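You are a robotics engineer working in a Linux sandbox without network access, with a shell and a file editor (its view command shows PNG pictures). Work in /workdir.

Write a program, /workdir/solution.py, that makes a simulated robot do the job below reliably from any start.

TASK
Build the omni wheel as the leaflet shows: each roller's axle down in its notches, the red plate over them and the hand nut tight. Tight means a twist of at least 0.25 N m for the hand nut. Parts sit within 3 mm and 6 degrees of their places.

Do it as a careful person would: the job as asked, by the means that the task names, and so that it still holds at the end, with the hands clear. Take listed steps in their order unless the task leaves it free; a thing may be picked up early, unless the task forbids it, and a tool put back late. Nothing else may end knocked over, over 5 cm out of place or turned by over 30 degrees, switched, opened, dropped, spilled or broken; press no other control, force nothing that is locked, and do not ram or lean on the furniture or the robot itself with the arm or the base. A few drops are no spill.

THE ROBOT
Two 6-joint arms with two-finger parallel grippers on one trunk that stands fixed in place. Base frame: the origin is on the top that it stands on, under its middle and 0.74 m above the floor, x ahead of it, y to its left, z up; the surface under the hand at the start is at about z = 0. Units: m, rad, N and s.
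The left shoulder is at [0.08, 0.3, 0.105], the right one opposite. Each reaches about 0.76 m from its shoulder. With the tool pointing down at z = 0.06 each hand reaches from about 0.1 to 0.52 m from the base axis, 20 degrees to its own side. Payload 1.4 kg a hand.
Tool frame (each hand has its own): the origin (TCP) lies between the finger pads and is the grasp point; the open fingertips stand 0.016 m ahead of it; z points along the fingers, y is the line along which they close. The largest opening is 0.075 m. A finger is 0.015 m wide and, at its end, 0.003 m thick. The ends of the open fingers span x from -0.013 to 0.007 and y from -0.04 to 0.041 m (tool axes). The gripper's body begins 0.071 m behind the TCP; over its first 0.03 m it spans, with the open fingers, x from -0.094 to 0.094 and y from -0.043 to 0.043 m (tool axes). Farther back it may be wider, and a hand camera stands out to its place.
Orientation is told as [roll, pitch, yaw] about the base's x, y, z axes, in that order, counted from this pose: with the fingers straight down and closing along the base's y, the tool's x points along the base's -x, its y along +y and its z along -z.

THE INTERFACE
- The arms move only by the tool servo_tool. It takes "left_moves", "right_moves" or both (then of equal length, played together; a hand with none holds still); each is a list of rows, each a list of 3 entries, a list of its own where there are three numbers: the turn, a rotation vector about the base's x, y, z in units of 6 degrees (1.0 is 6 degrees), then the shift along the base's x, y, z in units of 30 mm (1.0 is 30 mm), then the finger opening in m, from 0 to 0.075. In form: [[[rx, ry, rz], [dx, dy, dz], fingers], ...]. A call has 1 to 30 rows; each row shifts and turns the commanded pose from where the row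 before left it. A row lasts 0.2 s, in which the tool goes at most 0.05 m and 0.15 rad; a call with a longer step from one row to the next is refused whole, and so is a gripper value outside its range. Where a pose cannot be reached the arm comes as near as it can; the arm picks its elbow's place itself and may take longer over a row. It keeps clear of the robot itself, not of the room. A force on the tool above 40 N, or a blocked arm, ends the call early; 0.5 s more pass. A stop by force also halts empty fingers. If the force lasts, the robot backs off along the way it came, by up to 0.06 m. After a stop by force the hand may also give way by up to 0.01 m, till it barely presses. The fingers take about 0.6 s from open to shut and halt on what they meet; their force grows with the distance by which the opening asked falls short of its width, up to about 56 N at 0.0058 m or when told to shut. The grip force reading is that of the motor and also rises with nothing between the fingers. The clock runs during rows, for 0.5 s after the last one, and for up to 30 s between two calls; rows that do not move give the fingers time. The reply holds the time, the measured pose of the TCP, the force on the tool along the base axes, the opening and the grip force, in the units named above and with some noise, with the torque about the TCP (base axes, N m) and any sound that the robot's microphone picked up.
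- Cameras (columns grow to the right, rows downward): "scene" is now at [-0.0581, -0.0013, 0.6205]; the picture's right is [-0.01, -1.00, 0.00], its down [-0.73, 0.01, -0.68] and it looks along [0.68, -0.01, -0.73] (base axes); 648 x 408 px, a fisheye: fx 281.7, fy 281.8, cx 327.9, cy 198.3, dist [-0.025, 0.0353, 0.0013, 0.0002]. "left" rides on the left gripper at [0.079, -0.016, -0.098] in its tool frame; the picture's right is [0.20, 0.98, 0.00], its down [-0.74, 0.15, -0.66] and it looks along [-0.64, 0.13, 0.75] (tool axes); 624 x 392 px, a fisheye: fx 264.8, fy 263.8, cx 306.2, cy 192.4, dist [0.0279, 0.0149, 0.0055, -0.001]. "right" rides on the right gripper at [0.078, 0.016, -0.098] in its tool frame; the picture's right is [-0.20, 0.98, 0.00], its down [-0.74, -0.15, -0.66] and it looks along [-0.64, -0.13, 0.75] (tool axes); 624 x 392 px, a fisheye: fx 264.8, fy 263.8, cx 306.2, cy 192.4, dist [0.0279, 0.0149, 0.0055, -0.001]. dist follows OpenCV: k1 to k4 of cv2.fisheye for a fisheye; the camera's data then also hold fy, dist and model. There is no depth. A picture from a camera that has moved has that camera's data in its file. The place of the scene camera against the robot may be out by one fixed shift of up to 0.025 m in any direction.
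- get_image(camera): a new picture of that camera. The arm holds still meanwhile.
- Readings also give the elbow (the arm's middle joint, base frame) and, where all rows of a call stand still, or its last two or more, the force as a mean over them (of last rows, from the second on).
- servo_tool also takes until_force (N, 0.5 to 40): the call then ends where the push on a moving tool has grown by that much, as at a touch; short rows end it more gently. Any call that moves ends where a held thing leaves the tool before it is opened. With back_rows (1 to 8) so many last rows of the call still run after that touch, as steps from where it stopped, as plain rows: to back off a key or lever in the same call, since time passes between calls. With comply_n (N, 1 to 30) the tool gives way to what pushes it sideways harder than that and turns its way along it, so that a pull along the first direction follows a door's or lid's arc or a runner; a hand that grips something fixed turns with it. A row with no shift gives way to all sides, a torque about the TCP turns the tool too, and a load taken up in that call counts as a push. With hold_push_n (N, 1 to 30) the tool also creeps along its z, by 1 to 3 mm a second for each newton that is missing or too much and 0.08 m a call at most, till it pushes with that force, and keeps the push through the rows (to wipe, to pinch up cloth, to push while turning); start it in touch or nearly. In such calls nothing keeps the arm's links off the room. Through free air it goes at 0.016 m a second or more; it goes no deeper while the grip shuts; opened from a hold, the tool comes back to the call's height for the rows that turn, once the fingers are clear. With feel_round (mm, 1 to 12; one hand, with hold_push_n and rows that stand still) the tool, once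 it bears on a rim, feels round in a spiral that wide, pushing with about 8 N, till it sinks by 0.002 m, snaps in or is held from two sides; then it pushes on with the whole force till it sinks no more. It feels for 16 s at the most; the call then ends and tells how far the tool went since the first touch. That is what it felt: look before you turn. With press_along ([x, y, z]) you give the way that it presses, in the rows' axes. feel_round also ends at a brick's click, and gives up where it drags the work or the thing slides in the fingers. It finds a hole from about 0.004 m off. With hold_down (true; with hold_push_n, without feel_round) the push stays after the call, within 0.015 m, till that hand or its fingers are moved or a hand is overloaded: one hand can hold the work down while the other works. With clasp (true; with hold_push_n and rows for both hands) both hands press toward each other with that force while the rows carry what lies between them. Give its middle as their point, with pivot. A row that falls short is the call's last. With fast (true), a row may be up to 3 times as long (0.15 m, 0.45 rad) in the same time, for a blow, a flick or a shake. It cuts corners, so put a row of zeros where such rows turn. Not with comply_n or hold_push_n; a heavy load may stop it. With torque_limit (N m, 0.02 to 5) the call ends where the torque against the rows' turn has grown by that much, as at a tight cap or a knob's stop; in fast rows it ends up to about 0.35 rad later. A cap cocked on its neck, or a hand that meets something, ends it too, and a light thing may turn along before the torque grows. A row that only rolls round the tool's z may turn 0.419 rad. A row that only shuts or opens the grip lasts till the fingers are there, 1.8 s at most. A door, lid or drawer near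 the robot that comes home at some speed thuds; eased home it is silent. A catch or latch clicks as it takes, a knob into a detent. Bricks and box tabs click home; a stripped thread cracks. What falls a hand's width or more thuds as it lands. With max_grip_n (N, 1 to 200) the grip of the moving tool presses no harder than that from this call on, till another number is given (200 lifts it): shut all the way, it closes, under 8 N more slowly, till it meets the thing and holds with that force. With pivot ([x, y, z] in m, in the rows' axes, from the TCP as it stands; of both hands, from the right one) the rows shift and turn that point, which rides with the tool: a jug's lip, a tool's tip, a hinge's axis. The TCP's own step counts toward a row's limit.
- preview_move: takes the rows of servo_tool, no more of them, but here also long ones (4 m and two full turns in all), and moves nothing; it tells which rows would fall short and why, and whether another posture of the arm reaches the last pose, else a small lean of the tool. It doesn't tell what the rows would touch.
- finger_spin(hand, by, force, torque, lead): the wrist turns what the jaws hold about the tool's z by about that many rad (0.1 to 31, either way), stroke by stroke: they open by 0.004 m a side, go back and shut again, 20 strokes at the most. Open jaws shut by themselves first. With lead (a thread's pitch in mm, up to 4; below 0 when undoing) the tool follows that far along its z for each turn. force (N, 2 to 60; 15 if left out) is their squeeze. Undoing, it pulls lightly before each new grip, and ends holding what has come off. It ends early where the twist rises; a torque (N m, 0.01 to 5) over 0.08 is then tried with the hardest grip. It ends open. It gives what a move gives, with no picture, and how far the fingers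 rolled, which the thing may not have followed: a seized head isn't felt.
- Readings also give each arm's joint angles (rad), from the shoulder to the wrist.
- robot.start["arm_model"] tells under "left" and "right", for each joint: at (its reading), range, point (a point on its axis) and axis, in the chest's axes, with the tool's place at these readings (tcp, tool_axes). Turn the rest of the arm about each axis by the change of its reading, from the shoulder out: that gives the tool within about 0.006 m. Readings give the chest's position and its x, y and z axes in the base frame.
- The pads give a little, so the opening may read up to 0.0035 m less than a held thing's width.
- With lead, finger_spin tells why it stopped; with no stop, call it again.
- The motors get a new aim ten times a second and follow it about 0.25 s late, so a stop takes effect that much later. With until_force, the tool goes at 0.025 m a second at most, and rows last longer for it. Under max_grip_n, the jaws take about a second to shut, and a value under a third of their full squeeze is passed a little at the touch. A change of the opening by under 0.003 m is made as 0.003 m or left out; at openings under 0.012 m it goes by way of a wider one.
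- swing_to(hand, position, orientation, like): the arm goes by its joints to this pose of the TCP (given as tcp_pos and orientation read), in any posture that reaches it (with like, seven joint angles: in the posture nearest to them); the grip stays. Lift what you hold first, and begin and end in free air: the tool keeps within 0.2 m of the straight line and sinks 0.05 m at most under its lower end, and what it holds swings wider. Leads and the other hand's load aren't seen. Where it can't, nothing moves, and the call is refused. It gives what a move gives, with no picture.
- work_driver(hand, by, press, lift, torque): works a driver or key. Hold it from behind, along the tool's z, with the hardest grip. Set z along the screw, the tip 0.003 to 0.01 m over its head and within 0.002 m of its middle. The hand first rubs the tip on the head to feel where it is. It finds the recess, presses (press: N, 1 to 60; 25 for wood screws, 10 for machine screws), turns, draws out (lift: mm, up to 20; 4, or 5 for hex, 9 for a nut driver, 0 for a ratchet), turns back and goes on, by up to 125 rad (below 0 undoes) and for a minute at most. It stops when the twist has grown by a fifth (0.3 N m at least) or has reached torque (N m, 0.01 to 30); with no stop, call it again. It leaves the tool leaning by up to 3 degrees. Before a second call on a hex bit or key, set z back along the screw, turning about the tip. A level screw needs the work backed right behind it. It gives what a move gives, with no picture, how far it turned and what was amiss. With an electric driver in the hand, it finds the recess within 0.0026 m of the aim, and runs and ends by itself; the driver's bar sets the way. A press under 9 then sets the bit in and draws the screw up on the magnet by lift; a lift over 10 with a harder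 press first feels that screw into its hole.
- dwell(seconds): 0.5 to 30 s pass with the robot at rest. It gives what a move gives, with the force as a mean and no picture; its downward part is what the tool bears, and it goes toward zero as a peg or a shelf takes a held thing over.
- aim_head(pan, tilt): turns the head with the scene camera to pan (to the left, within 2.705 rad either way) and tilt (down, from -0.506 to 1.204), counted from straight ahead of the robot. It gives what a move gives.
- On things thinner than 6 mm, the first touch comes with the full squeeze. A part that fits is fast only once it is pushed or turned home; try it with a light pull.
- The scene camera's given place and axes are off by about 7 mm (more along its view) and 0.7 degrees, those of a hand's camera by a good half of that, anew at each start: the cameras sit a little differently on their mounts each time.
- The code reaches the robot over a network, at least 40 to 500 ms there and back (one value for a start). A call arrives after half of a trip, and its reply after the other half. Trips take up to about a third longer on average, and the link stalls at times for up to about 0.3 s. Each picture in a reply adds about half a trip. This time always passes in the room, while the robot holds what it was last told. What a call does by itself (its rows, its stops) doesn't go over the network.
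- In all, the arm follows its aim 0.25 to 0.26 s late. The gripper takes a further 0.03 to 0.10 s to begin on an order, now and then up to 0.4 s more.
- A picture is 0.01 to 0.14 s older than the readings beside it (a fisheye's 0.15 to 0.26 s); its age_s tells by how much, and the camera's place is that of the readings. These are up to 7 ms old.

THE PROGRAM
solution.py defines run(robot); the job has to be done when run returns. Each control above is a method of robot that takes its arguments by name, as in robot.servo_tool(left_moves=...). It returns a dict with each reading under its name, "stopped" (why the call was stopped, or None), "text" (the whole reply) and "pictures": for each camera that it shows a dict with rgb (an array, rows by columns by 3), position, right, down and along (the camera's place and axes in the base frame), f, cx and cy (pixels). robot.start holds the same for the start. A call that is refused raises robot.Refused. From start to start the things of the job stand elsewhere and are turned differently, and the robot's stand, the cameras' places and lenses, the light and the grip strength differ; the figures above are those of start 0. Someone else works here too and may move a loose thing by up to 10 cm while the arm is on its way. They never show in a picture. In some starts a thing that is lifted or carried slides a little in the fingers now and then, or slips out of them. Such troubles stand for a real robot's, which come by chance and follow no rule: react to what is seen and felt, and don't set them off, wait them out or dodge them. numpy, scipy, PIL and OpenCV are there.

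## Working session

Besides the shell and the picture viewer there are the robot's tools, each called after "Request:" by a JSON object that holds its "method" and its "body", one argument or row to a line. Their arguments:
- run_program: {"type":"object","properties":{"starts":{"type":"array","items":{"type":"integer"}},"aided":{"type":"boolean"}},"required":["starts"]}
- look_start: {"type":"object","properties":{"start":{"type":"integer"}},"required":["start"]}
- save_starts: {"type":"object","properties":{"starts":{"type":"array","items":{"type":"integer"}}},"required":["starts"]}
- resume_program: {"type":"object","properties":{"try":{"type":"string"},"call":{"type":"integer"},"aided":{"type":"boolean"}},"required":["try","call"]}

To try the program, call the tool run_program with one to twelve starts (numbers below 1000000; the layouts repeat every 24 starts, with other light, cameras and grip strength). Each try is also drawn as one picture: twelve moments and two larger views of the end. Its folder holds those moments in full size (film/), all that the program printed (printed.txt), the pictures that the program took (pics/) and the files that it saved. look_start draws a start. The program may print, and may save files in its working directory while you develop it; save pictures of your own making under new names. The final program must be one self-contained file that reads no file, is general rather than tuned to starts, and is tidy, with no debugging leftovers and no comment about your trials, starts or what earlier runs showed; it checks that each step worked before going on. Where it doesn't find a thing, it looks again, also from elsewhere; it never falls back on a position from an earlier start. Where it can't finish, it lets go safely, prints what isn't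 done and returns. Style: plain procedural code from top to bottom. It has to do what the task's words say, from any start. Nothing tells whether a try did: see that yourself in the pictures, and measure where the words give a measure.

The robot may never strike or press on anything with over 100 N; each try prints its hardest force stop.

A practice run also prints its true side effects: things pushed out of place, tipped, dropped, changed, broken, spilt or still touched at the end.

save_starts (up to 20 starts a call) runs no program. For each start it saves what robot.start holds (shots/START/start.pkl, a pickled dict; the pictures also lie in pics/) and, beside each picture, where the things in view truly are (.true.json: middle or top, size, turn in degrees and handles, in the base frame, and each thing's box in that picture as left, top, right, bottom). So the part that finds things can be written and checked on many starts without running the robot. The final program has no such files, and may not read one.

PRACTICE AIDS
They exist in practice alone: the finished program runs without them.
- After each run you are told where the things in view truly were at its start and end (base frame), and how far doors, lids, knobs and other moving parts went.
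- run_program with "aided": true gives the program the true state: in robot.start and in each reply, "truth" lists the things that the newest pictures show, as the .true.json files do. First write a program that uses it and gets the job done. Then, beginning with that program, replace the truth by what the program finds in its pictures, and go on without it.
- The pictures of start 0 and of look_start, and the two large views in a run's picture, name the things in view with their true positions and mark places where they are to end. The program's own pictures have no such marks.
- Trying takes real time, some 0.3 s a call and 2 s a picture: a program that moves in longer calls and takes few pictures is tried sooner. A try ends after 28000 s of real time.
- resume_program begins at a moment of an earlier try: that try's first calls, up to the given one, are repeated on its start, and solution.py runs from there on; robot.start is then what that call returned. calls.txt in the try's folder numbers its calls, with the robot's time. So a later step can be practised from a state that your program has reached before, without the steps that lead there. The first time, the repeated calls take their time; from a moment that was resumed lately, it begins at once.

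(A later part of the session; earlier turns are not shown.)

```bash
cd /workdir && wc -l src/*.py && cat src/e_job.py
```

```text
  258 src/a_geometry.py
  297 src/b_vision.py
  228 src/c_motion.py
  281 src/d_look.py
  515 src/e_job.py
   62 src/z_dev.py
 1641 total
# ---------------------------------------------------------------- fetching parts

def grasps(kind, yaw, pitch, lean):
    """Tool poses in a part's frame that have it between the pads, with the fingertips as low as they can go."""
    rotations = turn(Z, yaw) @ turn(X, lean) @ turn(Y, pitch) @ DOWN
    on_part, on_pad, ground = {"roller": (0, (-4.5, 0, 8), -12), "plate": (13, (-1.5, 0, 7), 1.8),
                               "nut": (11, (-4.5, 0, 9), 0)}.get(kind, (45, (-2.5, 0, 9), 34.3))
    places = on_part * Z - rotations @ on_pad
    tips = np.column_stack(combinations([-6, 5], [-22, 22], [16]))
    lowest = places[:, 2] + (rotations[:, 2] @ tips.T).min(axis=1)
    return pose(rotations, (places + np.outer(np.maximum(ground + 2.2 - lowest, 0), Z)) * MM)


def inward(arm, thing):
    """The direction from a part toward the ring in which an arm works best."""
    out = (thing["pose"][:3, 3] - arm["base"]) * (1, 1, 0)
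    return unit(out) * np.sign(0.3 - norm(out))


def rakes(job, arm, thing):
    """Costs and tool poses in a part's frame that set the shut fingertips on it, to draw it within reach."""
    pitch, roll = combinations(np.array([0, 20, 40, 50, 55, 60, 64, 68]) * DEG, np.arange(-105, 106, 15) * DEG)
    x, y, _ = thing["pose"][:3, 3] - arm["base"]
    rotations = turn(Z, np.arctan2(y, x)) @ turn(Y, -pitch) @ turn(Z, roll) @ DOWN
    top = thing["pose"][:3, 3] - 6 * MM * inward(arm, thing) + (10 * MM if thing["kind"] == "roller" else NUT_TOP) * Z
    tools = pose(rotations, top) @ pose(at=-16 * MM * Z)
    costs = 15 + 2 * pitch + effort(job, arm, tools, 0, thing) + bad_luck(job, arm, thing, tools)
    return costs, inv(thing["pose"]) @ tools


def choose_grasp(job, arm, thing):
    """The cost of the best grasp, its pose in the part's frame, and the opening for it. A rake's opening is 0."""
    kind, choices = thing["kind"], []
    pitches = np.array([42, 34, 25, 10, 0, -10, -20, -30, -38, -45, -50]) * DEG
    leans = np.array([0, -10, 10] if kind == "roller" else [0]) * DEG
    yaw, pitch, lean = combinations(np.arange(24) * 15 * DEG, pitches, leans)
    askew = abs(np.sin(yaw)) if kind == "roller" else abs(np.sin(3 * yaw)) * (kind == "nut")
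    holds, askew = grasps(kind, yaw, pitch, lean), askew.round(2)
    costs = abs(pitch) / (15 * DEG) + abs(lean) / (7 * DEG) + (askew > 0) * (3 + 2 * askew)
    costs += bad_luck(job, arm, thing, thing["pose"] @ holds)
    narrowest = GRIP_WIDTH[kind] + (9 if kind == "roller" and on_wheel(job, thing) else 14) * MM
    for share in np.unique(askew):
        group, opening = askew == share, np.interp(share, [0, 1], [narrowest, 56 * MM])
        totals = costs[group] + effort(job, arm, thing["pose"] @ holds[group], opening, thing)
        choices += [(total, hold, opening) for total, hold in zip(totals, holds[group])]
    if kind not in STUDDED and apart(thing, job["wheel"]) > 0.1:
        choices += [(total, hold, 0) for total, hold in zip(*rakes(job, arm, thing))]
    return min(choices, key=lambda choice: choice[0])


def misses(job, thing):
    """The attempts to take a part from about this place that have failed."""
    return [attempt for attempt in job["missed"] if apart(thing, attempt) < 25 * MM]


def bad_luck(job, arm, thing, tools):
    """A cost for tool poses that grows with each failed attempt, most for the same arm turned the same way."""
    costs = np.zeros(len(tools))
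    for attempt in misses(job, thing):
        unlike = np.sum((tools - attempt["tool"])[:, :3, :3] ** 2, axis=(1, 2))
        costs += 2 + (attempt["arm"] == arm["name"]) * (2 + 6 * np.exp(-3 * unlike))
    return costs


def reach_for(job, arm, thing):
    """Comes over a part by sight and goes down to it."""
    for _ in range(6):
        cost, hold, opening = choose_grasp(job, arm, thing)
        if not np.isfinite(cost):
            raise RuntimeError(f"the {arm['name']} hand can't get at the {thing['kind']}")
        expected = thing["pose"]
        job["attempt"] = {"pose": expected, "arm": arm["name"], "tool": expected @ hold}
        debug("grasp", arm, thing, cost, hold)  #DBG
        travel(job, arm, backed(expected @ hold, HOVER), opening)
        look_at(job, arm, thing)
        shift, spin = difference(expected, thing["pose"])
        if norm(shift) < 5 * MM and norm(spin) < 6 * DEG:
            break
    move(job, arm, [backed(thing["pose"] @ hold, 22 * MM)], 10 * MM)
    expected = thing["pose"]
    if opening:
        look_at(job, arm, thing)
    if norm(difference(expected, thing["pose"])[0]) > 5 * MM:
        raise RuntimeError(f"the {thing['kind']} has moved")
    move(job, arm, [backed(thing["pose"] @ hold, 15 * MM), thing["pose"] @ hold], 5 * MM)
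    hand_view(job, arm)  #DBG
    if opening and difference(thing["pose"] @ hold, tool_of(arm))[0][2] > 8 * MM:
        raise RuntimeError(f"the fingers don't get down beside the {thing['kind']}")


def pick_up(job, arm, thing):
    """Takes a part and lifts it; one that can't be taken where it lies is only drawn nearer. Tells whether it is held."""
    reach_for(job, arm, thing)
    if arm["opening"] == 0:
        pressing, pull = raised(tool_of(arm), -14 * MM), pose(at=45 * MM * inward(arm, thing))
        follow(job, arm, [pressing, pull @ pressing], 4 * MM)
        hand_view(job, arm)  #DBG
        move(job, arm, [raised(pull @ pressing, 30 * MM), backed(pull @ pressing, 0.09)], 12 * MM)
        job["missed"].append(job.pop("attempt"))
        thing["pose"] = pull @ thing["pose"]
        locate(job, arm, thing, hand_view(job, arm))
        return False
    set_fingers(job, arm, 0)
    if not max(GRIP_WIDTH[thing["kind"]] - 6 * MM, 4 * MM) < arm["width"] < 46 * MM:
        raise RuntimeError(f"the fingers missed the {thing['kind']}")
    job["things"] = [other for other in job["things"] if other is not thing]
    arm["held"] = {"kind": thing["kind"], "pose": inv(tool_of(arm)) @ thing["pose"], "looks": 0}
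    move(job, arm, [raised(tool_of(arm), 5 * MM), backed(tool_of(arm), HOVER)], 12 * MM)
    del job["attempt"]
    return True


def let_go(job, arm, gap):
    """Stops pressing, parts the fingers by a gap and draws them back."""
    tool = tool_of(arm)
    follow(job, arm, [tool], rest=0)
    arm["held"] = None
    set_fingers(job, arm, arm["width"] + gap)
    move(job, arm, [backed(tool, HOVER)], 12 * MM)


def put_down(job, arm):
    """Lays what a hand holds on a bare place of the table where the building arm can get at it from all sides."""
    kind, builder = arm["held"]["kind"], dict(job["builder"], held=None)
    room = cv2.distanceTransform(np.uint8(job["bare"]), cv2.DIST_L2, 5)[::4, ::4] * 5 * MM
    places = job["grid"][::4, ::4] + REST_HEIGHT[kind] * Z
    costs = 150 * np.maximum(RADIUS[kind] + 25 * MM - room, 0) + 3 * norm(places - tool_of(arm)[:3, 3], axis=-1)
    costs += 40 * np.maximum(RADIUS[kind] + 0.1 - inside_table(job, places), 0)
    costs += 40 * np.maximum(abs(norm(places - builder["base"], axis=-1) - 0.32) - 0.12 + RADIUS[kind], 0)
    index, yaw, tilt = combinations(np.argsort(costs.ravel())[:150], np.arange(12) * 30 * DEG, [0, 8 * DEG])
    spots = pose(turn(Z, yaw), places.reshape(-1, 3)[index])
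    upward = arm["held"]["pose"][2, :3]
    less_slanted = pose(turn(unit(np.cross(Z, upward)), tilt), np.outer(tilt * RADIUS[kind], Z))
    tools = spots @ less_slanted @ inv(arm["held"]["pose"])
    costs = costs.ravel()[index] + 30 * tilt + effort(job, arm, raised(tools, 4 * MM), arm["width"] + 12 * MM)
    square = grasps(kind, *combinations(np.arange(0, 359 * DEG, SYMMETRY[kind]), [0], [0]))
    best = np.argsort(costs)[:300]
    efforts = [effort(dict(job, arms=[builder]), builder, spots[best] @ hold, 56 * MM) for hold in square]
    costs = costs[best] + np.sort(np.minimum(efforts, 12), axis=0)[:len(square) // 2].mean(axis=0)
    if not np.isfinite(costs.min()):
        raise RuntimeError(f"there is no place to put the {kind} down")
    tool = tools[best[costs.argmin()]]
    debug("put", arm, spots[best[costs.argmin()]], costs.min())  #DBG
    travel(job, arm, backed(tool, HOVER))
    follow(job, arm, [raised(tool, 10 * MM), raised(tool, -8 * MM)], 8 * MM)
    thing = {"kind": kind, "pose": tool_of(arm) @ arm["held"]["pose"], "fit": 1, "seen": 1}
    debug("down", thing)  #DBG
    if kind in STUDDED:
        job["wheel"] = thing
    else:
        job["things"].append(thing)
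    let_go(job, arm, 14 * MM)


def search(job, kind, round_):
    """Moves the arms elsewhere, so that all three cameras see other parts of the table."""
    for arm in job["arms"]:
        park(job, arm, [120, 20, -30, 80, 50, -10][round_ % 6] * DEG)
        if kind != "hub":
            view = hand_view(job, arm)
            view["hidden"] |= mask_of(view, job["wheel"]["pose"], [prism(circle(85 * MM), 0, 30 * MM)])
            note_parts(job, view, kind, tool_of(arm)[:3, 3], 0.2)


def next_part(job, kind):
    """The loose part of a kind that is easiest to get, and the arm to get it with."""
    for round_ in range(7):
        survey(job)
        choices = [(np.inf, None, None)]
        for thing in [thing for thing in job["things"] if thing["kind"] == kind]:
            if believable(thing) or round_ > 1 and not misses(job, thing):
                extra = 10 * (1 - thing["fit"]) + 30 * min(apart(thing, job["wheel"]), 0.15)
                extra -= 100 * on_wheel(job, thing)
                choices += [(choose_grasp(job, arm, thing)[0] + extra + 5 * (arm is not job["builder"]), arm, thing)
                            for arm in job["arms"]]
        cost, arm, thing = min(choices, key=lambda choice: choice[0])
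        if np.isfinite(cost):
            return arm, thing
        search(job, kind, round_)
    raise RuntimeError(f"no loose {kind} is to be found within reach")


def held_squarely(arm, slack=1.0):
    """Whether the part lies in the fingers so that it can be measured and fitted."""
    axle, _, upward = arm["held"]["pose"][:3, :3].T
    if arm["held"]["kind"] == "roller":
        return abs(axle[1]) < 0.17 and abs(axle @ turn(Y, 4 * DEG) @ X) > np.cos(19 * DEG * slack)
    return abs(upward[2]) > np.cos(7 * DEG * slack)


def fetch(job, kind):
    """Gets a part squarely into the building hand, by way of a nearer place on the table if need be."""
    for _ in range(12):
        arm, thing = next_part(job, kind)
        if arm is not job["builder"]:
            park(job, job["builder"], 20 * DEG)
        if pick_up(job, arm, thing):
            if measure_held(arm, hand_view(job, arm)) and arm is job["builder"] and held_squarely(arm):
                return
            put_down(job, arm)
        if arm is not job["builder"]:
            park(job, arm)
    raise RuntimeError(f"no {kind} could be taken squarely")


# ---------------------------------------------------------------- building the wheel

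def come_over(job, arm, places, costs, height):
    """Carries the held part to a height over the best of some places on the wheel. Gives that place."""
    tools = job["wheel"]["pose"] @ places @ inv(arm["held"]["pose"])
    costs = costs + effort(job, arm, tools, arm["width"] + 8 * MM, job["wheel"])
    if not np.isfinite(costs.min()):
        raise RuntimeError(f"the hand can't bring the {arm['held']['kind']} to its place")
    travel(job, arm, raised(tools[costs.argmin()], height))
    return places[costs.argmin()]


def line_up(job, arm, place, height):
    """Brings the held part to a height over its place on the wheel, by sight. Gives the tool pose that fits it."""
    lead = np.zeros(3)
    for attempt, tolerance in enumerate(np.array([1.2, 1.2, 1.5, 1.8, 2.2, 3]) * MM):
        measure_held(arm, look_at(job, arm, job["wheel"]))
        goal = job["wheel"]["pose"] @ place
        shift, spin = difference(tool_of(arm) @ arm["held"]["pose"], raised(goal, height))
        debug("line", height, shift, spin)  #DBG
        if norm(shift[:2]) > 25 * MM or not held_squarely(arm, 1.4):
            break
        there = norm(shift * (1, 1, 0.15)) < tolerance and norm(spin) < 3 * DEG
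        if attempt and not there:
            lead[:2] += np.clip(shift[:2] / 2, -1 * MM, 1 * MM)
        tool = pose(at=lead) @ goal @ inv(arm["held"]["pose"])
        if there:
            return tool
        move(job, arm, [raised(tool, height + max(-shift[2] / 2, 10 * MM)), raised(tool, height)], 8 * MM)
    raise RuntimeError(f"the {arm['held']['kind']} could not be lined up with its place")


def lower_into(job, arm, place, offset, height, depth):
    """Lines the held part up over a place on the wheel, and lowers it till it bears. Gives where it stands off that place."""
    tool = line_up(job, arm, place @ pose(at=offset), height)
    follow(job, arm, [raised(tool, height - 2 * MM), raised(tool, -depth)], 3 * MM)
    if arm["held"]["kind"] == "plate":
        measure_held(arm, hand_view(job, arm))
    else:
        look_at(job, arm, job["wheel"])
    debug("line", 0, *difference(tool_of(arm) @ arm["held"]["pose"], job["wheel"]["pose"] @ place))  #DBG
    return (inv(job["wheel"]["pose"] @ place) @ tool_of(arm) @ arm["held"]["pose"])[:3, 3]


def roller_places(index):
    """The ways to hold a roller in some seats, and what their leaning costs."""
    index, flip, lean = combinations(index, [0, np.pi], np.array([0, -10, 10, -18, 18]) * DEG)
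    return seat_of(index) @ pose(turn(Z, flip) @ turn(X, lean)), abs(lean) / (6 * DEG)


def seat_roller(job, arm):
    fetch(job, "roller")
    place = come_over(job, arm, *roller_places(np.flatnonzero(~job["filled"])), HOVER)
    for along, allowed in np.array([[0, 2.2], [0, 2.2], [1.5, 3], [-1.5, 3], [0, 5]]) * MM:
        _, aside, height = lower_into(job, arm, place, along * X, 18 * MM, 6 * MM)
        if abs(aside) < 1.5 * MM and height < allowed:
            job["filled"][round(np.arctan2(place[1, 3], place[0, 3]) / SYMMETRY["hub"])] = True
            let_go(job, arm, 8 * MM)
            check_seats(job, look_at(job, arm, job["wheel"]))
            return
        move(job, arm, [raised(tool_of(arm), 28 * MM - height)], 5 * MM)
    raise RuntimeError("the roller doesn't go down into its notches")


def seat_rollers(job, arm):
    """Seats rollers till a look from two sides shows all eight in place. Gives the last picture."""
    for _ in range(14):
        if job["filled"].all() or strays(job, "roller"):
            view = inspect_wheel(job, arm, 2)
            if job["filled"].all():
                return view
        debug("mark", job, "roller", job["filled"].sum())  #DBG
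        seat_roller(job, arm)
    raise RuntimeError("the rollers don't stay in their seats")


def fit_plate(job, arm, post_turn):
    fetch(job, "plate")
    plate = {"kind": "plate", "pose": tool_of(arm) @ arm["held"]["pose"]}
    angles = post_turn - square_turn(hand_view(job, arm), plate) + np.arange(4) * 90 * DEG
    place = come_over(job, arm, pose(turn(Z, angles), HUB_TOP * Z), 0, 55 * MM)
    line_up(job, arm, place, 46 * MM)
    for _ in range(3):
        height = lower_into(job, arm, place, np.zeros(3), 20 * MM, 7 * MM)[2]
        if height < 3 * MM:
            job["wheel"]["kind"] = "wheel"
            let_go(job, arm, 14 * MM)
            return
        move(job, arm, [raised(tool_of(arm), 28 * MM - height)], 5 * MM)
    raise RuntimeError("the plate doesn't go down over the post")


def round_stud(centre, first, last, count=16):
    """Tool poses that hold the nut at a centre, from one heading to another."""
    return pose(at=centre + 4 * MM * Z) @ grasps("nut", *combinations(np.linspace(first, last, count), [0], [0]))


def turning_range(job, arm):
    """The first and last heading of the longest clockwise stroke that the wrist and the room allow."""
    joints = joints_for(arm, round_stud(job["wheel"]["pose"][:3, 3] + NUT_SEAT * Z, 0, -715 * DEG, 144))
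    free = reachable(arm, joints, 0.12) & (clearance(job, arm, joints, NUT_OPENING, job["wheel"])[0] > 15 * MM)
    steps = max(np.split(np.arange(144), np.flatnonzero(~free)), key=len)
    return (steps[0] + 1) * -5 * DEG, steps[-1] * -5 * DEG


def start_nut(job, arm):
    """Sets the nut on the stud and gives it a first stroke under a light push, so that the thread takes."""
    fetch(job, "nut")
    first, last = turning_range(job, arm)
    nut = round_stud(np.zeros(3), first - 10 * DEG, last)[0] @ arm["held"]["pose"]
    place = pose(turn(Z, [heading(nut) - heading(job["wheel"]["pose"])]), STUD_TOP * Z)
    place = come_over(job, arm, place, 0, 25 * MM)
    for offset in np.array([[0, 0, 0], [1, 0, 0], [-0.5, 1, 0], [-0.5, -1, 0]]) * MM:
        height = lower_into(job, arm, place, offset, 7 * MM, 14 * MM)[2]
        if height < -5 * MM:
            wheel, spins = job["wheel"]["pose"], pose(turn(Z, np.linspace(0, last - first + 20 * DEG, 16)))
            follow(job, arm, wheel @ spins @ inv(wheel) @ raised(tool_of(arm), -5 * MM))
            let_go(job, arm, NUT_OPENING - arm["width"])
            return
        move(job, arm, [raised(tool_of(arm), 17 * MM - height)], 5 * MM)
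    raise RuntimeError("the nut doesn't go onto the stud")


def grip_nut(job, arm, tools):
    """Turns the open fingers back through some poses and shuts them on the nut, their tips well above the plate."""
    move(job, arm, tools, 15 * MM)
    lead = 0
    for _ in range(4):
        sag = difference(tool_of(arm), tools[-1])[0][2]
        if abs(sag) < 1.5 * MM:
            break
        lead += 1.2 * sag
        move(job, arm, [raised(tools[-1], lead)], 5 * MM)
    set_fingers(job, arm, 0)
    if abs(arm["width"] - GRIP_WIDTH["nut"]) > 5 * MM:
        raise RuntimeError("the fingers missed the nut")


def tighten(job, arm, centre, angle, last, idle):
    """Bears down so that the wheel holds on the table, and turns the nut step by step. Gives the twist reached."""
    depth, push, twists = 0, 0, [0]
    for _ in range(40):
        wanted = min(21 + 2 * np.sum(np.array(twists) > 0.15), 31)
        depth = np.clip(depth + min(wanted - push, 12) * 1.1 * MM, 0, 0.11)
        step = (push > 16) * np.clip((TWIST_AIMED + 0.03 - twists[-1]) / 1.3, 2 * DEG, 11 * DEG)
        angle = max(angle - step, last)
        reply = follow(job, arm, round_stud(centre - depth * Z, angle, angle, 1), 5 * MM, rest=3)
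        push = reply[arm["name"] + "_ft_force"][2]
        twists += [reply[arm["name"] + "_torque"][2] - idle] if step else []
        if twists[-1] > TWIST_AIMED or angle == last or reply["stopped"]:
            break
    follow(job, arm, round_stud(centre, angle, angle, 1), 8 * MM)
    debug("twists", np.array(twists) * 100, idle, depth / MM)  #DBG
    return max(twists)


def screw_nut(job, arm):
    """Runs the nut down stroke by stroke, each centred by sight, and tightens it. Gives the twist reached.

    The nut counts as tight when it is seen to be down and has stood the twist again in a new, higher grip.
    """
    first, last = turning_range(job, arm)
    if first - last < 75 * DEG:
        raise RuntimeError("the hand has no room to turn the nut")
    home, gaps, idle, firm = job["wheel"]["pose"][:3, 3], [], [], []
    travel(job, arm, round_stud(home + (NUT_SEAT + 35 * MM) * Z, last, last)[0], NUT_OPENING)
    for _ in range(80):
        nut = nut_on_stud(job, look_at(job, arm, job["wheel"]))
        if nut is None:
            raise RuntimeError("the nut is not on the stud")
        gaps.append(nut[2, 3] - job["wheel"]["pose"][2, 3] - NUT_SEAT)
        stalled = len(gaps) > 4 and gaps[-5] - gaps[-1] < 0.2 * MM * (first - last)
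        if len(firm) >= (2 if gaps[-1] < 0.35 * MM else 4):
            if gaps[-1] > 2.5 * MM:
                raise RuntimeError("the nut jams before it is down on the plate")
            return max(firm)
        centre, start = nut[:3, 3] + len(firm) * MM * Z, first - (first - heading(nut)) % SYMMETRY["nut"]
        angle = last + (heading(tool_of(arm)) + np.pi - last + 1) % (2 * np.pi) - 1
        grip_nut(job, arm, round_stud(centre, angle, start))
        if idle and (gaps[-1] < 1.1 * MM or stalled):
            twist = tighten(job, arm, centre, start, last, np.median(idle))
            firm = firm + [twist] if twist > TWIST_NEEDED + 0.05 else []
        else:
            centres = np.linspace(centre, [*home[:2], centre[2] - 3 * MM], 16)
            idle.append(follow(job, arm, round_stud(centres, start, last), rest=2)[arm["name"] + "_torque"][2])
        set_fingers(job, arm, NUT_OPENING)
    raise RuntimeError("the nut doesn't get tight")


def new_arm(name, side):
    base = np.array([0.06, 0.3 * side, 0])
    return {"name": name, "side": side, "base": base, "stated": {"base": base}, "opening": WIDE_OPEN, "held": None,
            "errors": np.zeros(6), "covariance": np.diag([0.012] * 3 + [0.045] * 3 + [0] * 6) ** 2,
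            "landmark": pose(), "last read": np.zeros(6), "free moves": 1, "mount found": False}


def begin(robot):
    grid = table_grid(*WHOLE_TABLE, 5 * MM)
    return {"robot": robot, "arms": [new_arm("left", 1), new_arm("right", -1)], "random": np.random.default_rng(0),
            "wheel": None, "things": [], "missed": [], "setbacks": 0, "wheel moves": 0, "leaflet": None,
            "filled": np.zeros(8, bool), "grid": grid, "bare": np.zeros(grid.shape[:2], bool)}


def find_wheel(job, views):
    """Finds the wheel, gives it to the nearer arm to build, and looks it over."""
    for round_ in range(6):
        survey(job)
        if job["wheel"]:
            nearer = min(job["arms"], key=lambda arm: norm(arm["base"] - job["wheel"]["pose"][:3, 3]))
            builder = job.setdefault("builder", nearer)
            park(job, next(arm for arm in job["arms"] if arm is not builder))
            for plate in strays(job, "plate"):
                if pick_up(job, builder, plate):
                    measure_held(builder, hand_view(job, builder))
                    put_down(job, builder)
            try:
                return inspect_wheel(job, builder, views)
            except RuntimeError as trouble:
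                print("Looking again:", trouble)
        search(job, "hub", round_)
    raise RuntimeError("the wheel is not to be found within reach")


def make_room(job, arm):
    """Carries the wheel to a better place if the hand can't work all round it where it stands."""
    cleared = dict(job, things=[thing for thing in job["things"] if thing["kind"] != "roller"])
    hold, worst = grasps("roller", *np.zeros((3, 1))), 0
    for index in np.flatnonzero(~job["filled"]):
        places, costs = roller_places(index)
        tools = job["wheel"]["pose"] @ places @ hold
        worst = max(worst, min(costs + effort(cleared, arm, tools, 32 * MM, job["wheel"])))
    first, last = turning_range(job, arm)
    debug("room", worst, (first - last) / DEG)  #DBG
    if (worst > 5 or first - last < 130 * DEG) and job["wheel moves"] < 3:
        job["wheel moves"] += 1
        pick_up(job, arm, job["wheel"])
        job["wheel"]["fit"] = 0
        put_down(job, arm)
        inspect_wheel(job, arm, 3)


def free_hands(job):
    """Raises both hands, and lays down what they still hold."""
    for arm in job["arms"]:
        if arm["held"] and arm["width"] < 4 * MM:
            arm["held"] = None
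        if not arm["held"] and arm["opening"] == 0:
            set_fingers(job, arm, arm["width"] + 14 * MM)
        tool = tool_of(arm)
        ways = [raised(tool, min(20 * MM, 0.09 - tool[2, 3])), backed(tool, 0.11 - tool[2, 3])]
        if tool[2, 3] < 0.085:
            move(job, arm, [way for way in ways if reachable(arm, joints_for(arm, way))], 12 * MM)
        if arm["held"]:
            survey(job)
            put_down(job, arm)


def build(job):
    """Takes up the job from wherever it stands. Gives the twist of the nut."""
    free_hands(job)
    view = find_wheel(job, 2 if job["setbacks"] else 4)
    arm = job["builder"]
    if job["wheel"]["kind"] == "hub":
        make_room(job, arm)
        view = seat_rollers(job, arm)
        debug("mark", job, "plate")  #DBG
        fit_plate(job, arm, square_turn(view, job["wheel"]))
        view = inspect_wheel(job, arm, 1)
    if nut_on_stud(job, view) is None:
        debug("mark", job, "nut")  #DBG
        if job["setbacks"]:
            note_parts(job, view, "nut", job["wheel"]["pose"][:3, 3], 0.09)
        make_room(job, arm)
        start_nut(job, arm)
    debug("mark", job, "screw")  #DBG
    return screw_nut(job, arm)


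def left_to_do(job):
    if job["wheel"] and job["wheel"]["kind"] == "wheel":
        return "the hand nut is not tight"
    return f"{8 - job['filled'].sum()} rollers are not seated, the plate is not on and the hand nut is not tight"


def run(robot):
    robot = _Proxy(robot)  #DBG
    job, twist = begin(robot), None
    _S["job"] = job  #DBG
    while twist is None and job["setbacks"] < 20:
        try:
            if job["leaflet"] is None:
                find_room(job)
                survey(job)
            for arm in job["arms"]:
                if not arm["mount found"]:
                    find_mount(job, arm)
            twist = build(job)
        except (RuntimeError, robot.Refused) as trouble:
            print("Setback:", trouble)
            job["setbacks"] += 1
            job["missed"] += filter(None, [job.pop("attempt", None)])
    try:
        free_hands(job)
        if "builder" in job:
            park(job, job["builder"], 0)
    except (RuntimeError, robot.Refused) as trouble:
        print("The hands are not clear:", trouble)
    print(f"The wheel is built; the nut took {twist:.2f} N m." if twist else f"Not done: {left_to_do(job)}.")
```

```bash
cd /workdir && cat src/a_geometry.py src/c_motion.py
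```

```text
"""Builds the omni wheel: eight rollers into the hub, the red plate over them, the hand nut tight.

The head camera tells roughly where things lie. The hand cameras measure them by fitting their
outlines, and each such measurement also corrects the arm's joint readings. Poses are 4 x 4
matrices in the base frame unless a name says otherwise; units are m, rad and N.
"""
import cv2
import numpy as np
from numpy.linalg import inv, norm
from scipy.ndimage import map_coordinates
from scipy.sparse.csgraph import dijkstra
from scipy.spatial.transform import Rotation

MM = 0.001
DEG = np.pi / 180
X, Y, Z = np.eye(3)

# The parts; "wheel" is the hub with the plate on it. A roller's frame is at its middle, with x along
# the axle; the others' frames are at their foot.
ROLLER_RADIUS = 12 * MM
WHEEL_RADIUS = 66 * MM
HUB_TOP = 16.3 * MM
POST_TOP = 31.5 * MM
STUD_TOP = 52 * MM
SEAT_RADIUS = 57.9 * MM
SEAT_HEIGHT = 13.6 * MM
PLATE_TOP = 7.3 * MM
BOSS_TOP = 18 * MM
NUT_TOP = 18 * MM
NUT_SEAT = 33.5 * MM
TWIST_NEEDED = 0.25
TWIST_AIMED = 0.37
LEAFLET = np.array([0.21, 0.147, 0.262])  # half its width, how far it leans back, its height
REST_HEIGHT = {"roller": ROLLER_RADIUS, "hub": 0, "wheel": 0, "plate": 0, "nut": 0}
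SEEN_HEIGHT = {"roller": ROLLER_RADIUS, "hub": HUB_TOP, "wheel": HUB_TOP + PLATE_TOP, "plate": PLATE_TOP / 2,
               "nut": NUT_TOP / 2}
RADIUS = {"roller": 22 * MM, "hub": WHEEL_RADIUS, "wheel": WHEEL_RADIUS, "plate": WHEEL_RADIUS, "nut": 20 * MM}
GRIP_WIDTH = {"roller": 24 * MM, "hub": 8 * MM, "wheel": 8 * MM, "plate": 41 * MM, "nut": 36 * MM}
SYMMETRY = {"roller": 180 * DEG, "hub": 45 * DEG, "wheel": 45 * DEG, "plate": 45 * DEG, "nut": 60 * DEG}
SPOKED = ("hub", "wheel", "plate")
STUDDED = ("hub", "wheel")

# The arms. Joints: base, shoulder, elbow, wrist pitch, wrist swing, roll.
DOWN = np.diag([-1.0, 1, -1])
WRIST_TO_TOOL = np.array([0.044, 0, 0.1663])
JOINT_LOW = np.array([-2.5, -1.45, -1.1, -3.0, -1.45, -2.04])
JOINT_HIGH = np.array([2.5, 2.0, 1.42, -0.05, 1.45, 2.04])
JOINT_LEVERS = np.array([0.45, 0.45, 0.35, 0.25, 0.18, 0.1])
READY_JOINTS = np.array([0, 0.44, -0.265, -0.175, 0, 0])  # the tool points down, straight ahead of the arm
WHOLE_TABLE = (np.array([0.35, -0.05]), 0.75)  # middle and half width of the square that the arms can reach
WIDE_OPEN = 0.075
NUT_OPENING = 0.054
HOVER = 0.05


# ---------------------------------------------------------------- poses and kinematics

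def turn(axis, angle):
    """Rotation matrix, or one for each of several angles."""
    return Rotation.from_rotvec(np.multiply.outer(angle, axis)).as_matrix()


def pose(rotation=np.eye(3), at=(0, 0, 0)):
    """Pose matrix, or one for each of several rotations or places."""
    result = np.zeros(np.broadcast_shapes(np.shape(rotation)[:-2], np.shape(at)[:-1]) + (4, 4))
    result[..., :3, :3], result[..., :3, 3], result[..., 3, 3] = rotation, at, 1
    return result


def from_vector(vector):
    return pose(Rotation.from_rotvec(vector[3:]).as_matrix(), vector[:3])


def to_vector(frame):
    return np.r_[frame[:3, 3], Rotation.from_matrix(frame[:3, :3]).as_rotvec()]


def apply(frame, points):
    """Where points lie that are given in a frame, or in each of several frames."""
    origin = frame[:3, 3] if frame.ndim == 2 else frame[:, None, :3, 3]
    return np.asarray(points) @ np.swapaxes(frame[..., :3, :3], -1, -2) + origin


def raised(frame, height):
    return pose(at=height * Z) @ frame


def heading(frame):
    return np.arctan2(frame[1, 0], frame[0, 0])


def wrap(angle, period):
    return (angle + period / 2) % period - period / 2


def unit(vectors):
    return vectors / (norm(vectors, axis=-1, keepdims=True) + 1e-12)


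def difference(start, end):
    """The shift and the turn, along the base axes, that lead from one pose to another."""
    return end[:3, 3] - start[:3, 3], to_vector(end @ inv(start))[3:]


def between(start, end, share):
    shift, spin = difference(start, end)
    return pose(turn(spin, share) @ start[:3, :3], start[:3, 3] + share * shift)


def combinations(*values):
    """Every combination of the given values, as one flat array for each."""
    return [grid.ravel() for grid in np.meshgrid(*values, indexing="ij")]


def link_frames(arm, joints):
    """The frames of upper arm, forearm, wrist and tool."""
    base, shoulder, elbow, pitch, swing, roll = np.transpose(joints)
    upper = pose(turn(Z, base), arm["base"]) @ pose(turn(Y, shoulder), (0.02, 0, 0.105))
    fore = upper @ pose(turn(Y, elbow), (0, 0, 0.264))
    wrist = fore @ pose(turn(Y, pitch), (0.245, 0, 0.06))
    hand = wrist @ pose(turn(X, swing) @ turn(Z, roll) @ DOWN, (0, 0, -0.074))
    return upper, fore, wrist, hand @ pose(at=WRIST_TO_TOOL)


def joints_for(arm, tool):
    """The joint angles for one or several tool poses; out of reach, those of the stretched arm."""
    x, y, z = np.transpose(tool[..., :3, 3] - tool[..., :3, :3] @ WRIST_TO_TOOL - arm["base"])
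    base = np.arctan2(y, x)
    rest = turn(Z, -base) @ tool[..., :3, :3] @ DOWN
    lean = np.arctan2(rest[..., 0, 2], rest[..., 2, 2])
    swing = -np.arcsin(np.clip(rest[..., 1, 2], -1, 1))
    roll = np.arctan2(rest[..., 1, 0], rest[..., 1, 1])
    ahead, up = np.hypot(x, y) - 0.02 + 0.074 * np.sin(lean), z - 0.105 + 0.074 * np.cos(lean)
    upper, fore = 0.264, np.hypot(0.245, 0.06)
    span = np.clip(np.hypot(ahead, up), 0.02, upper + fore - 1e-6)
    shoulder = np.arctan2(ahead, up) - np.arccos((upper**2 + span**2 - fore**2) / (2 * upper * span))
    elbow = np.arccos((span**2 - upper**2 - fore**2) / (2 * upper * fore)) - np.arctan2(0.245, 0.06)
    return np.stack([base, shoulder, elbow, lean - shoulder - elbow, swing, roll], axis=-1)


# ---------------------------------------------------------------- shapes and their outlines
# A solid is a list of convex point clouds. An outline is a pair of arrays, points and tangents,
# that runs anticlockwise round the thing as the camera sees it.

def prism(corners, low, high):
    return np.vstack([np.c_[corners, np.full(len(corners), z)] for z in (low, high)])


def circle(radius, centre=(0, 0)):
    angles = np.arange(48) * 7.5 * DEG
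    return radius * np.c_[np.cos(angles), np.sin(angles)] + centre


def spoke_corners():
    """The corners of each of the eight spokes, from its root round its end and back to its root."""
    side = np.array([[31.0, 9.35, 0], [44.85, 15.45, 0], [64.2, 15.45, 0]]) * MM
    other_side = (side * (1, -1, 1))[::-1] @ turn(Z, 45 * DEG).T
    spoke = np.vstack([side, turn(Z, 22.5 * DEG) @ X * WHEEL_RADIUS, other_side])
    return [spoke @ turn(Z, k * 45 * DEG).T for k in range(8)]


def solid(kind):
    if kind == "roller":
        profile = [(x, 11.8 - 1.33 * (x / 13.45) ** 2) for x in np.linspace(-13.45, 13.45, 11)]
        profile += [(-14.93, 8.74), (14.93, 8.74)]
        return [np.vstack([np.c_[np.full(48, x), circle(radius)] for x, radius in profile]) * MM]
    if kind == "nut":
        lobes = [prism(circle(6 * MM, centre), 4.5 * MM, NUT_TOP) for centre in circle(14 * MM)[::8]]
        return lobes + [prism(circle(15 * MM), 0, NUT_TOP), prism(circle(16 * MM), 0, 4.5 * MM)]
    spokes = np.array(spoke_corners())[..., :2]
    faces = [*spokes[:, [0, 1, 5, 6]], *spokes[:, 1:6], np.vstack(spokes[:, [0, 6]])]
    if kind == "hub":
        return [prism(face, 0, HUB_TOP) for face in faces]
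    plate = [prism(face, 0, PLATE_TOP) for face in faces] + [prism(circle(20.5 * MM), 0, BOSS_TOP)]
    return [piece + (kind == "wheel") * HUB_TOP * Z for piece in plate]


def along_lines(lines, spacing):
    """The outline that follows some lines, each given by its corners."""
    points, tangents = [], []
    for corners in lines:
        corners = np.asarray(corners, float)
        steps = np.diff(corners, axis=0)
        way = np.r_[0, np.cumsum(norm(steps, axis=1))]
        stops = np.linspace(0, way[-1], max(3, round(way[-1] / spacing)))[1:-1]
        points.append(np.stack([np.interp(stops, way, column) for column in corners.T], axis=1))
        tangents.append(unit(steps)[np.searchsorted(way, stops) - 1])
    return np.vstack(points), np.vstack(tangents)


def silhouette(pieces, eye):
    """The outline of a solid as seen from a point in its own frame."""
    back = unit(eye)
    right = unit(np.cross(np.eye(3)[np.argmin(abs(back))], back))
    axes = np.array([right, np.cross(back, right), back])

    def flatten(points):
        local = (points - eye) @ axes.T
        return (400 - 4000 * norm(eye) * local[:, :2] / local[:, 2:]).astype(np.float32)

    cover, lines = np.zeros((800, 800), np.uint8), []
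    for piece in pieces:
        rim = piece[cv2.convexHull(flatten(piece), returnPoints=False)[:, 0]]
        cv2.fillConvexPoly(cover, np.int32(flatten(rim).round()), 1)
        lines.append(np.vstack([rim, rim[:1]]))
    points, tangents = along_lines(lines, 1.2 * MM)
    outside = points + 0.7 * MM * unit(np.cross(tangents, eye - points))
    free = sample(cover, flatten(outside)) < 0.5
    return points[free], tangents[free]


def outline_of(kind):
    """A function that gives a part's outline for a place of the eye. Of hub and wheel it is that of the top."""
    pieces, lines = solid(kind), []
    if kind not in STUDDED:
        return lambda eye: silhouette(pieces, eye)
    for a, b, c, tip, d, e, f in np.array(spoke_corners()) + SEEN_HEIGHT[kind] * Z:
        past_notches = [(a, b, (b + c) / 2), (c, tip, d), ((d + e) / 2, e, f)]
        lines += (past_notches if kind == "hub" else [(a, b, c, tip, d, e, f)]) + [(f, turn(Z, 45 * DEG) @ a)]
    points, tangents = along_lines(lines, 2 * MM)

    def facing_away(eye):
        rays = (eye - points) / (eye[2] - SEEN_HEIGHT[kind])
        past_nut = np.min([norm((points + rise * rays)[:, :2], axis=1) for rise in (0.012, 0.025, 0.038)], axis=0)
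        clear = (np.cross(rays, tangents)[:, 2] < 0.05) & (past_nut > 21 * MM)
        return points[clear], tangents[clear]

    return facing_away if kind == "wheel" else lambda eye: (points, tangents)


def seated_outline(eye):
    """A roller's outline without what the spokes beside its seat hide."""
    points, tangents = silhouette(solid("roller"), eye)
    below = np.maximum(HUB_TOP - SEAT_HEIGHT - points[:, 2], 0)
    clear = abs(points[:, 0] + below * eye[0] / eye[2]) < 15.3 * MM
    return points[clear], tangents[clear]


def finger_outline(opening):
    """The edges of the parted fingers that a hand camera sees against the table, in the tool frame."""
    finger = np.array([[5, 22.5, -45], [5, 7.9, -10.5], [5, 3.6, 13], [5, 2.4, 16], [5, 0, 16],
                       [-6.5, -0.1, 13], [-18.9, 0.15, 0], [-34.2, 1.3, -16]]) * MM + opening / 2 * Y
    lines = [finger[:3], finger[3:5], finger[3:5], finger[5:]]
    return along_lines(lines + [line[::-1] * (1, -1, 1) for line in lines], 2.5 * MM)


def finger_solid(opening):
    sections = []
    for back, thickness, z in [(-6, 3, 16), (-19, 6, 0), (-30, 8, -10.5), (-47, 15, -28), (-57, 23, -45), (-57, 30, -71)]:
        sections.append(np.c_[(*combinations([back, 5], [0, thickness]), np.full(4, z))] * MM + opening / 2 * Y)
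    return [np.vstack(pair) * (1, side, 1) for pair in zip(sections, sections[1:]) for side in (1, -1)]


def seat_of(index):
    """The pose of a seated roller in the hub's frame."""
    return pose(turn(Z, index * 45 * DEG)) @ pose(turn(Z, 90 * DEG), (SEAT_RADIUS, 0, SEAT_HEIGHT))


# ---------------------------------------------------------------- keeping clear of things

def true_joints(arm):
    return joints_for(arm["stated"], arm["read"]) + arm["errors"]


def tool_of(arm):
    return link_frames(arm, true_joints(arm))[-1]


def reachable(arm, joints, spare=0.0):
    read = joints - arm["errors"]
    return np.all((read > JOINT_LOW + spare) & (read < JOINT_HIGH - spare), axis=-1)


def arm_balls(arm, joints, opening):
    """Balls that cover an arm and what it holds: their middles for each row of joint angles, and their radii."""
    upper = [[0, 0, z, 50] for z in (150, 210, 264)]
    fore = [[x, 0, 60, 48] for x in (50, 115, 180, 245)]
    wrist = [[0, 0, -74, 48], [60, 0, -66, 46]]
    finger = np.array([[2.5, 1.5, 13.5, 2.5], [-4, 1.5, 13.5, 2.5], [1, 2.5, 4, 4], [-10, 2.5, 4, 4], [-1, 3, -10, 6],
                       [-19, 3, -10, 6], [-4, 6, -27, 9], [-31, 6, -27, 9], [-8, 11, -50, 14], [-40, 11, -50, 14]])
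    finger[:, 1] += opening / 2 / MM
    hand = [*finger, *finger * (1, -1, 1, 1), *([x, y, -87, 24] for x in (-76, -44, -12) for y in (-30, 0, 30)),
            [-44, 0, -120, 40], [45, -16 * arm["side"], -106, 17], [86, -16 * arm["side"], -106, 20]]
    if arm["held"]:
        cloud = np.vstack(solid(arm["held"]["kind"]))
        corners = cloud[np.argmax(cloud @ prism(circle(1)[1::3], -1, 1).T, axis=0)]
        hand += [[*corner / MM, 1] for corner in apply(arm["held"]["pose"], corners)]
    groups = [np.array(group) * MM for group in (upper, fore, wrist, hand)]
    middles = [apply(frames, group[:, :3]) for frames, group in zip(link_frames(arm, joints), groups)]
    return np.concatenate(middles, axis=-2), np.vstack(groups)[:, 3]


def robot_balls(job, arms):
    """Rows of middle and radius of balls that cover the mast, the arms' bases and the given arms."""
    rows = [[0, 0, 0.025, 0.06]] + [[0.02 - 0.26 * z, 0, z, 0.035] for z in np.arange(0.1, 0.5, 0.04)]
    rows += [[*arm["stated"]["base"][:2], z, 0.055] for arm in job["arms"] for z in (0.03, 0.1)]
    return np.vstack([rows] + [np.column_stack(arm_balls(arm, true_joints(arm), arm["width"])) for arm in arms])


def obstacles(job, arm, skip):
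    """Upright cylinders that an arm must not touch, as rows of middle, radius and half height."""
    rows = list(robot_balls(job, [other for other in job["arms"] if other["name"] != arm["name"]])[:, [0, 1, 2, 3, 3]])
    rows += [[-0.13, 0, 0, 0.07, 0.6], [*arm["stated"]["base"], 0.048, 0.15]]
    shapes = {"roller": [[-6, 0, 0, 12.5, 12], [6, 0, 0, 12.5, 12]], "nut": [[0, 0, 0, 20, 18]],
              "plate": [[0, 0, 0, 66, 8], [0, 0, 0, 21, 18]], "hub": [[0, 0, 0, 70, 26], [0, 0, 0, 14, 52]],
              "wheel": [[0, 0, 0, 70, 26], [0, 0, 0, 21, 61]]}
    if skip and apart(skip, job["wheel"]) < 0.1:
        shapes["hub"][:1] = [[*seat_of(index)[:3, 3] / MM, 14, 12] for index in np.flatnonzero(job["filled"])]
        shapes["hub"] += [[*middle, 0, 6, 16] for middle in circle(55)[3::6]] + [[0, 0, 0, 31, 16]]
    for thing in filter(None, job["things"] + [job["wheel"]]):
        if thing is not skip and believable(thing):
            shape = np.array(shapes[thing["kind"]]) * MM
            rows += list(np.c_[apply(thing["pose"], shape[:, :3]), shape[:, 3:]])
    return np.array(rows, np.float32)


def outside(*sides):
    """The distance from a convex shape, given how far a point lies beyond sides that are square to each other."""
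    return norm(np.maximum(sides, 0), axis=0) + np.minimum(np.max(sides, axis=0), 0)


def clearance(job, arm, joints, opening, skip=None):
    """For each row of joint angles, the arm's distance from the nearest obstacle and from the table."""
    middles, radii = arm_balls(arm, joints, opening)
    across, back, up = np.moveaxis(apply(inv(job["leaflet"]), middles), -1, 0)
    before = (up * LEAFLET[1] - back * LEAFLET[2]) / norm(LEAFLET[1:])
    gaps = outside(abs(across) - LEAFLET[0], np.maximum(before, up - LEAFLET[2]), back - 0.195)
    gaps = np.minimum(gaps, job["edges"][1][0] - middles @ job["edges"][0][0])
    x, y, z = np.moveaxis(np.float32(middles), -1, 0)
    base_x, base_y, _ = abs(arm["stated"]["base"])
    gaps = np.minimum(gaps, outside(abs(x - base_x) - 0.04, abs(abs(y) - base_y) - 0.108, z - 0.075))  # the arms' feet
    for at_x, at_y, at_z, radius, half in obstacles(job, arm, skip):
        gaps = np.minimum(gaps, outside(np.hypot(x - at_x, y - at_y) - radius, abs(z - at_z) - half))
    return (gaps - radii).min(axis=-1), (z - radii).min(axis=-1)


def backed(tool, distance):
    """A tool pose drawn back, halfway between straight up and along its fingers."""
    return pose(at=distance * unit(Z - tool[..., :3, 2])) @ tool


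def effort(job, arm, tools, opening, skip=None):
    """How awkward each of some tool poses is to get to from above; infinite where it can't be done."""
    low, high = joints_for(arm, tools), joints_for(arm, backed(tools, HOVER))
    possible = reachable(arm, low, 0.06) & reachable(arm, high, 0.06)
    costs = np.full(len(tools), np.inf)
    if possible.any():
        low, high = low[possible], high[possible]
        gap, height = clearance(job, arm, low, opening, skip)
        gap = np.minimum(gap, clearance(job, arm, high, opening, skip)[0])
        cramped = 6 * np.maximum(1 - gap / (15 * MM), 0) ** 2 + 0.5 * np.maximum(1 - gap / (50 * MM), 0)
        strained = np.sum([~reachable(arm, low, spare) for spare in (0.1, 0.15, 0.2, 0.3)], axis=0) / 2
        strained += 10 * np.maximum(-0.7 - np.minimum(low, high)[:, 2], 0)  # a stretched arm sways
        way = 0.15 * norm(high - true_joints(arm), axis=1)
        costs[possible] = np.where((gap > -3 * MM) & (height > -2 * MM), cramped + strained + way, np.inf)
    return costs


def joints_between(start, end):
    return np.linspace(start, end, 2 + int(norm((end - start) * JOINT_LEVERS) / 0.012))


def route(job, arm, goal, opening, count=60):
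    """A short way to some joint angles that keeps well clear of everything, by way of some of so many random stops."""
    start = true_joints(arm)
    shares, sizes = job["random"].random((2, 25 * count, 1))
    stops = start + np.clip(1.3 * shares - 0.15, 0, 1) * (goal - start)
    stops += job["random"].normal(0, (0.6, 0.6, 0.6, 0.5, 0.15, 0.7), stops.shape) * sizes
    stops = stops[reachable(arm, stops, 0.1)]

    def room(joints):
        gap, height = clearance(job, arm, joints, opening)
        x, y, _ = np.transpose(apply(link_frames(arm, joints)[-1], [-WRIST_TO_TOOL])[:, 0] - arm["base"])
        ahead_of_base = x * np.cos(joints[:, 0]) + y * np.sin(joints[:, 0])
        return np.min([gap, height - 20 * MM, ahead_of_base - 50 * MM], axis=0)

    least = min(8 * MM, *room(np.array([start, goal])) - 3 * MM)
    stops = np.vstack([start, goal, stops[room(stops) > least + 10 * MM][:count]])
    costs = norm((stops[:, None] - stops) * JOINT_LEVERS, axis=-1) + 0.02
    checked = set()
    while True:
        totals, previous = dijkstra(costs, indices=0, return_predecessors=True)
        if not np.isfinite(totals[1]):
            if count > 100:
                raise RuntimeError(f"the {arm['name']} arm finds no free way")
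            return route(job, arm, goal, opening, 2 * count)
        path = [1]
        while path[0] != 0:
            path.insert(0, previous[path[0]])
        legs = set(zip(path, path[1:])) - checked
        if not legs:
            return stops[path]
        for a, b in legs:
            gaps = room(joints_between(stops[a], stops[b]))
            costs[a, b] *= 1 + 12 * np.mean(np.maximum(1 - gaps / (28 * MM), 0) ** 2) if gaps.min() > least else np.inf
        checked |= legs


# ---------------------------------------------------------------- moving

def command(job, control, **arguments):
    """Calls one of the robot's controls and notes the readings of both arms."""
    reply = getattr(job["robot"], control)(**arguments)
    for arm in job["arms"]:
        orientation = Rotation.from_euler("xyz", reply[arm["name"] + "_orientation"]).as_matrix() @ DOWN
        arm["read"] = pose(orientation, reply[arm["name"] + "_tcp_pos"])
        arm["width"] = reply[arm["name"] + "_grip_width"]
        arm.setdefault("aim", arm["read"])
    return reply


def as_read(arm, tool):
    """What the arm reads when its tool truly has this pose."""
    joints = joints_for(arm, tool)
    if not reachable(arm, joints, -0.05):
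        raise RuntimeError(f"a pose is out of the {arm['name']} arm's reach")
    return link_frames(arm["stated"], joints - arm["errors"])[-1]


def follow(job, arm, tools, step=0.04, rest=1, **options):
    """Eases the tool through some poses, by at most a step each row, and rests there. Gives the last reply."""
    goals = [arm["aim"]] + [as_read(arm, tool) for tool in tools]
    legs = [difference(start, end) for start, end in zip(goals, goals[1:])]
    times = np.cumsum([0] + [max(norm(shift) / step, norm(spin) / 0.145, 1e-6) for shift, spin in legs])
    aims = [arm["aim"]]
    for phase in np.linspace(0, np.pi / 2, int(times[-1] * np.pi / 2) + 4)[1:] if legs else []:
        leg, share = divmod(np.interp(times[-1] * np.sin(phase) ** 2, times, np.arange(len(times))) - 1e-9, 1)
        aims.append(between(goals[int(leg)], goals[int(leg) + 1], share))
    aims += aims[-1:] * rest
    rows = [[(spin / (6 * DEG)).tolist(), (shift / (30 * MM)).tolist(), arm["opening"]]
            for shift, spin in map(difference, aims, aims[1:])]
    for first in range(0, len(rows), 30):
        reply = command(job, "servo_tool", **{arm["name"] + "_moves": rows[first:first + 30]}, **options)
        if reply["stopped"]:
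            break
    arm["aim"] = arm["read"] if reply["stopped"] else aims[-1]
    if reply["stopped"] or "hold_push_n" in options:
        arm["free moves"] = 0
    return reply


def move(job, arm, tools, step=0.04):
    """Moves through free air. There the arm rests close to the robot's aim, which tells where that aim is."""
    for _ in range(4):
        reply = follow(job, arm, tools, step)
        if reply["stopped"]:
            raise RuntimeError(f"the {arm['name']} arm was stopped: {reply['stopped']}")
        if arm["held"] and arm["width"] < 4 * MM:
            raise RuntimeError(f"the {arm['held']['kind']} slipped out of the fingers")
        shift, spin = difference(arm["aim"], arm["read"])
        debug("lag", shift / MM, spin / DEG)  #DBG
        arrived = norm(shift * (1, 1, 0.5)) < 6 * MM and norm(spin) < 3 * DEG
        arm["free moves"] = arm["free moves"] + 1 if arrived else 1
        arm["aim"] = between(arm["aim"], arm["read"], max(1 / arm["free moves"], 0.06))
        if arrived:
            return
        tools = tools[-1:]
    raise RuntimeError(f"the {arm['name']} arm fell short by {norm(shift) / MM:.0f} mm")


def travel(job, arm, tool, opening=WIDE_OPEN):
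    """Goes round whatever is in the way to a tool pose; empty fingers take the given opening."""
    if not arm["held"]:
        arm["opening"] = opening
    stops = route(job, arm, joints_for(arm, tool), max(arm["opening"], arm["width"] if arm["held"] else 0))
    joints = np.vstack([joints_between(start, end)[1:] for start, end in zip(stops, stops[1:])])
    move(job, arm, link_frames(arm, joints)[-1])


def set_fingers(job, arm, opening):
    arm["opening"] = float(min(opening, WIDE_OPEN))
    follow(job, arm, [], rest=2)


def park(job, arm, bearing=70 * DEG):
    """Takes an arm out of the way, to about this bearing from straight ahead toward its own side."""
    angle, reach, height = combinations(np.arange(-60, 131, 10) * DEG, [0.2, 0.25, 0.3], [0.09, 0.13])
    tools = pose(turn(Z, angle * arm["side"]), arm["base"]) @ pose(DOWN, np.c_[reach, 0 * reach, height])
    costs = 4 * effort(job, arm, raised(tools, -HOVER / 2), WIDE_OPEN) + 1.5 * abs(angle - bearing)
    for choice in np.argsort(costs)[:np.isfinite(costs).sum():4][:5]:
        try:
            return travel(job, arm, tools[choice])
        except RuntimeError as trouble:
            print("Parking elsewhere:", trouble)
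```

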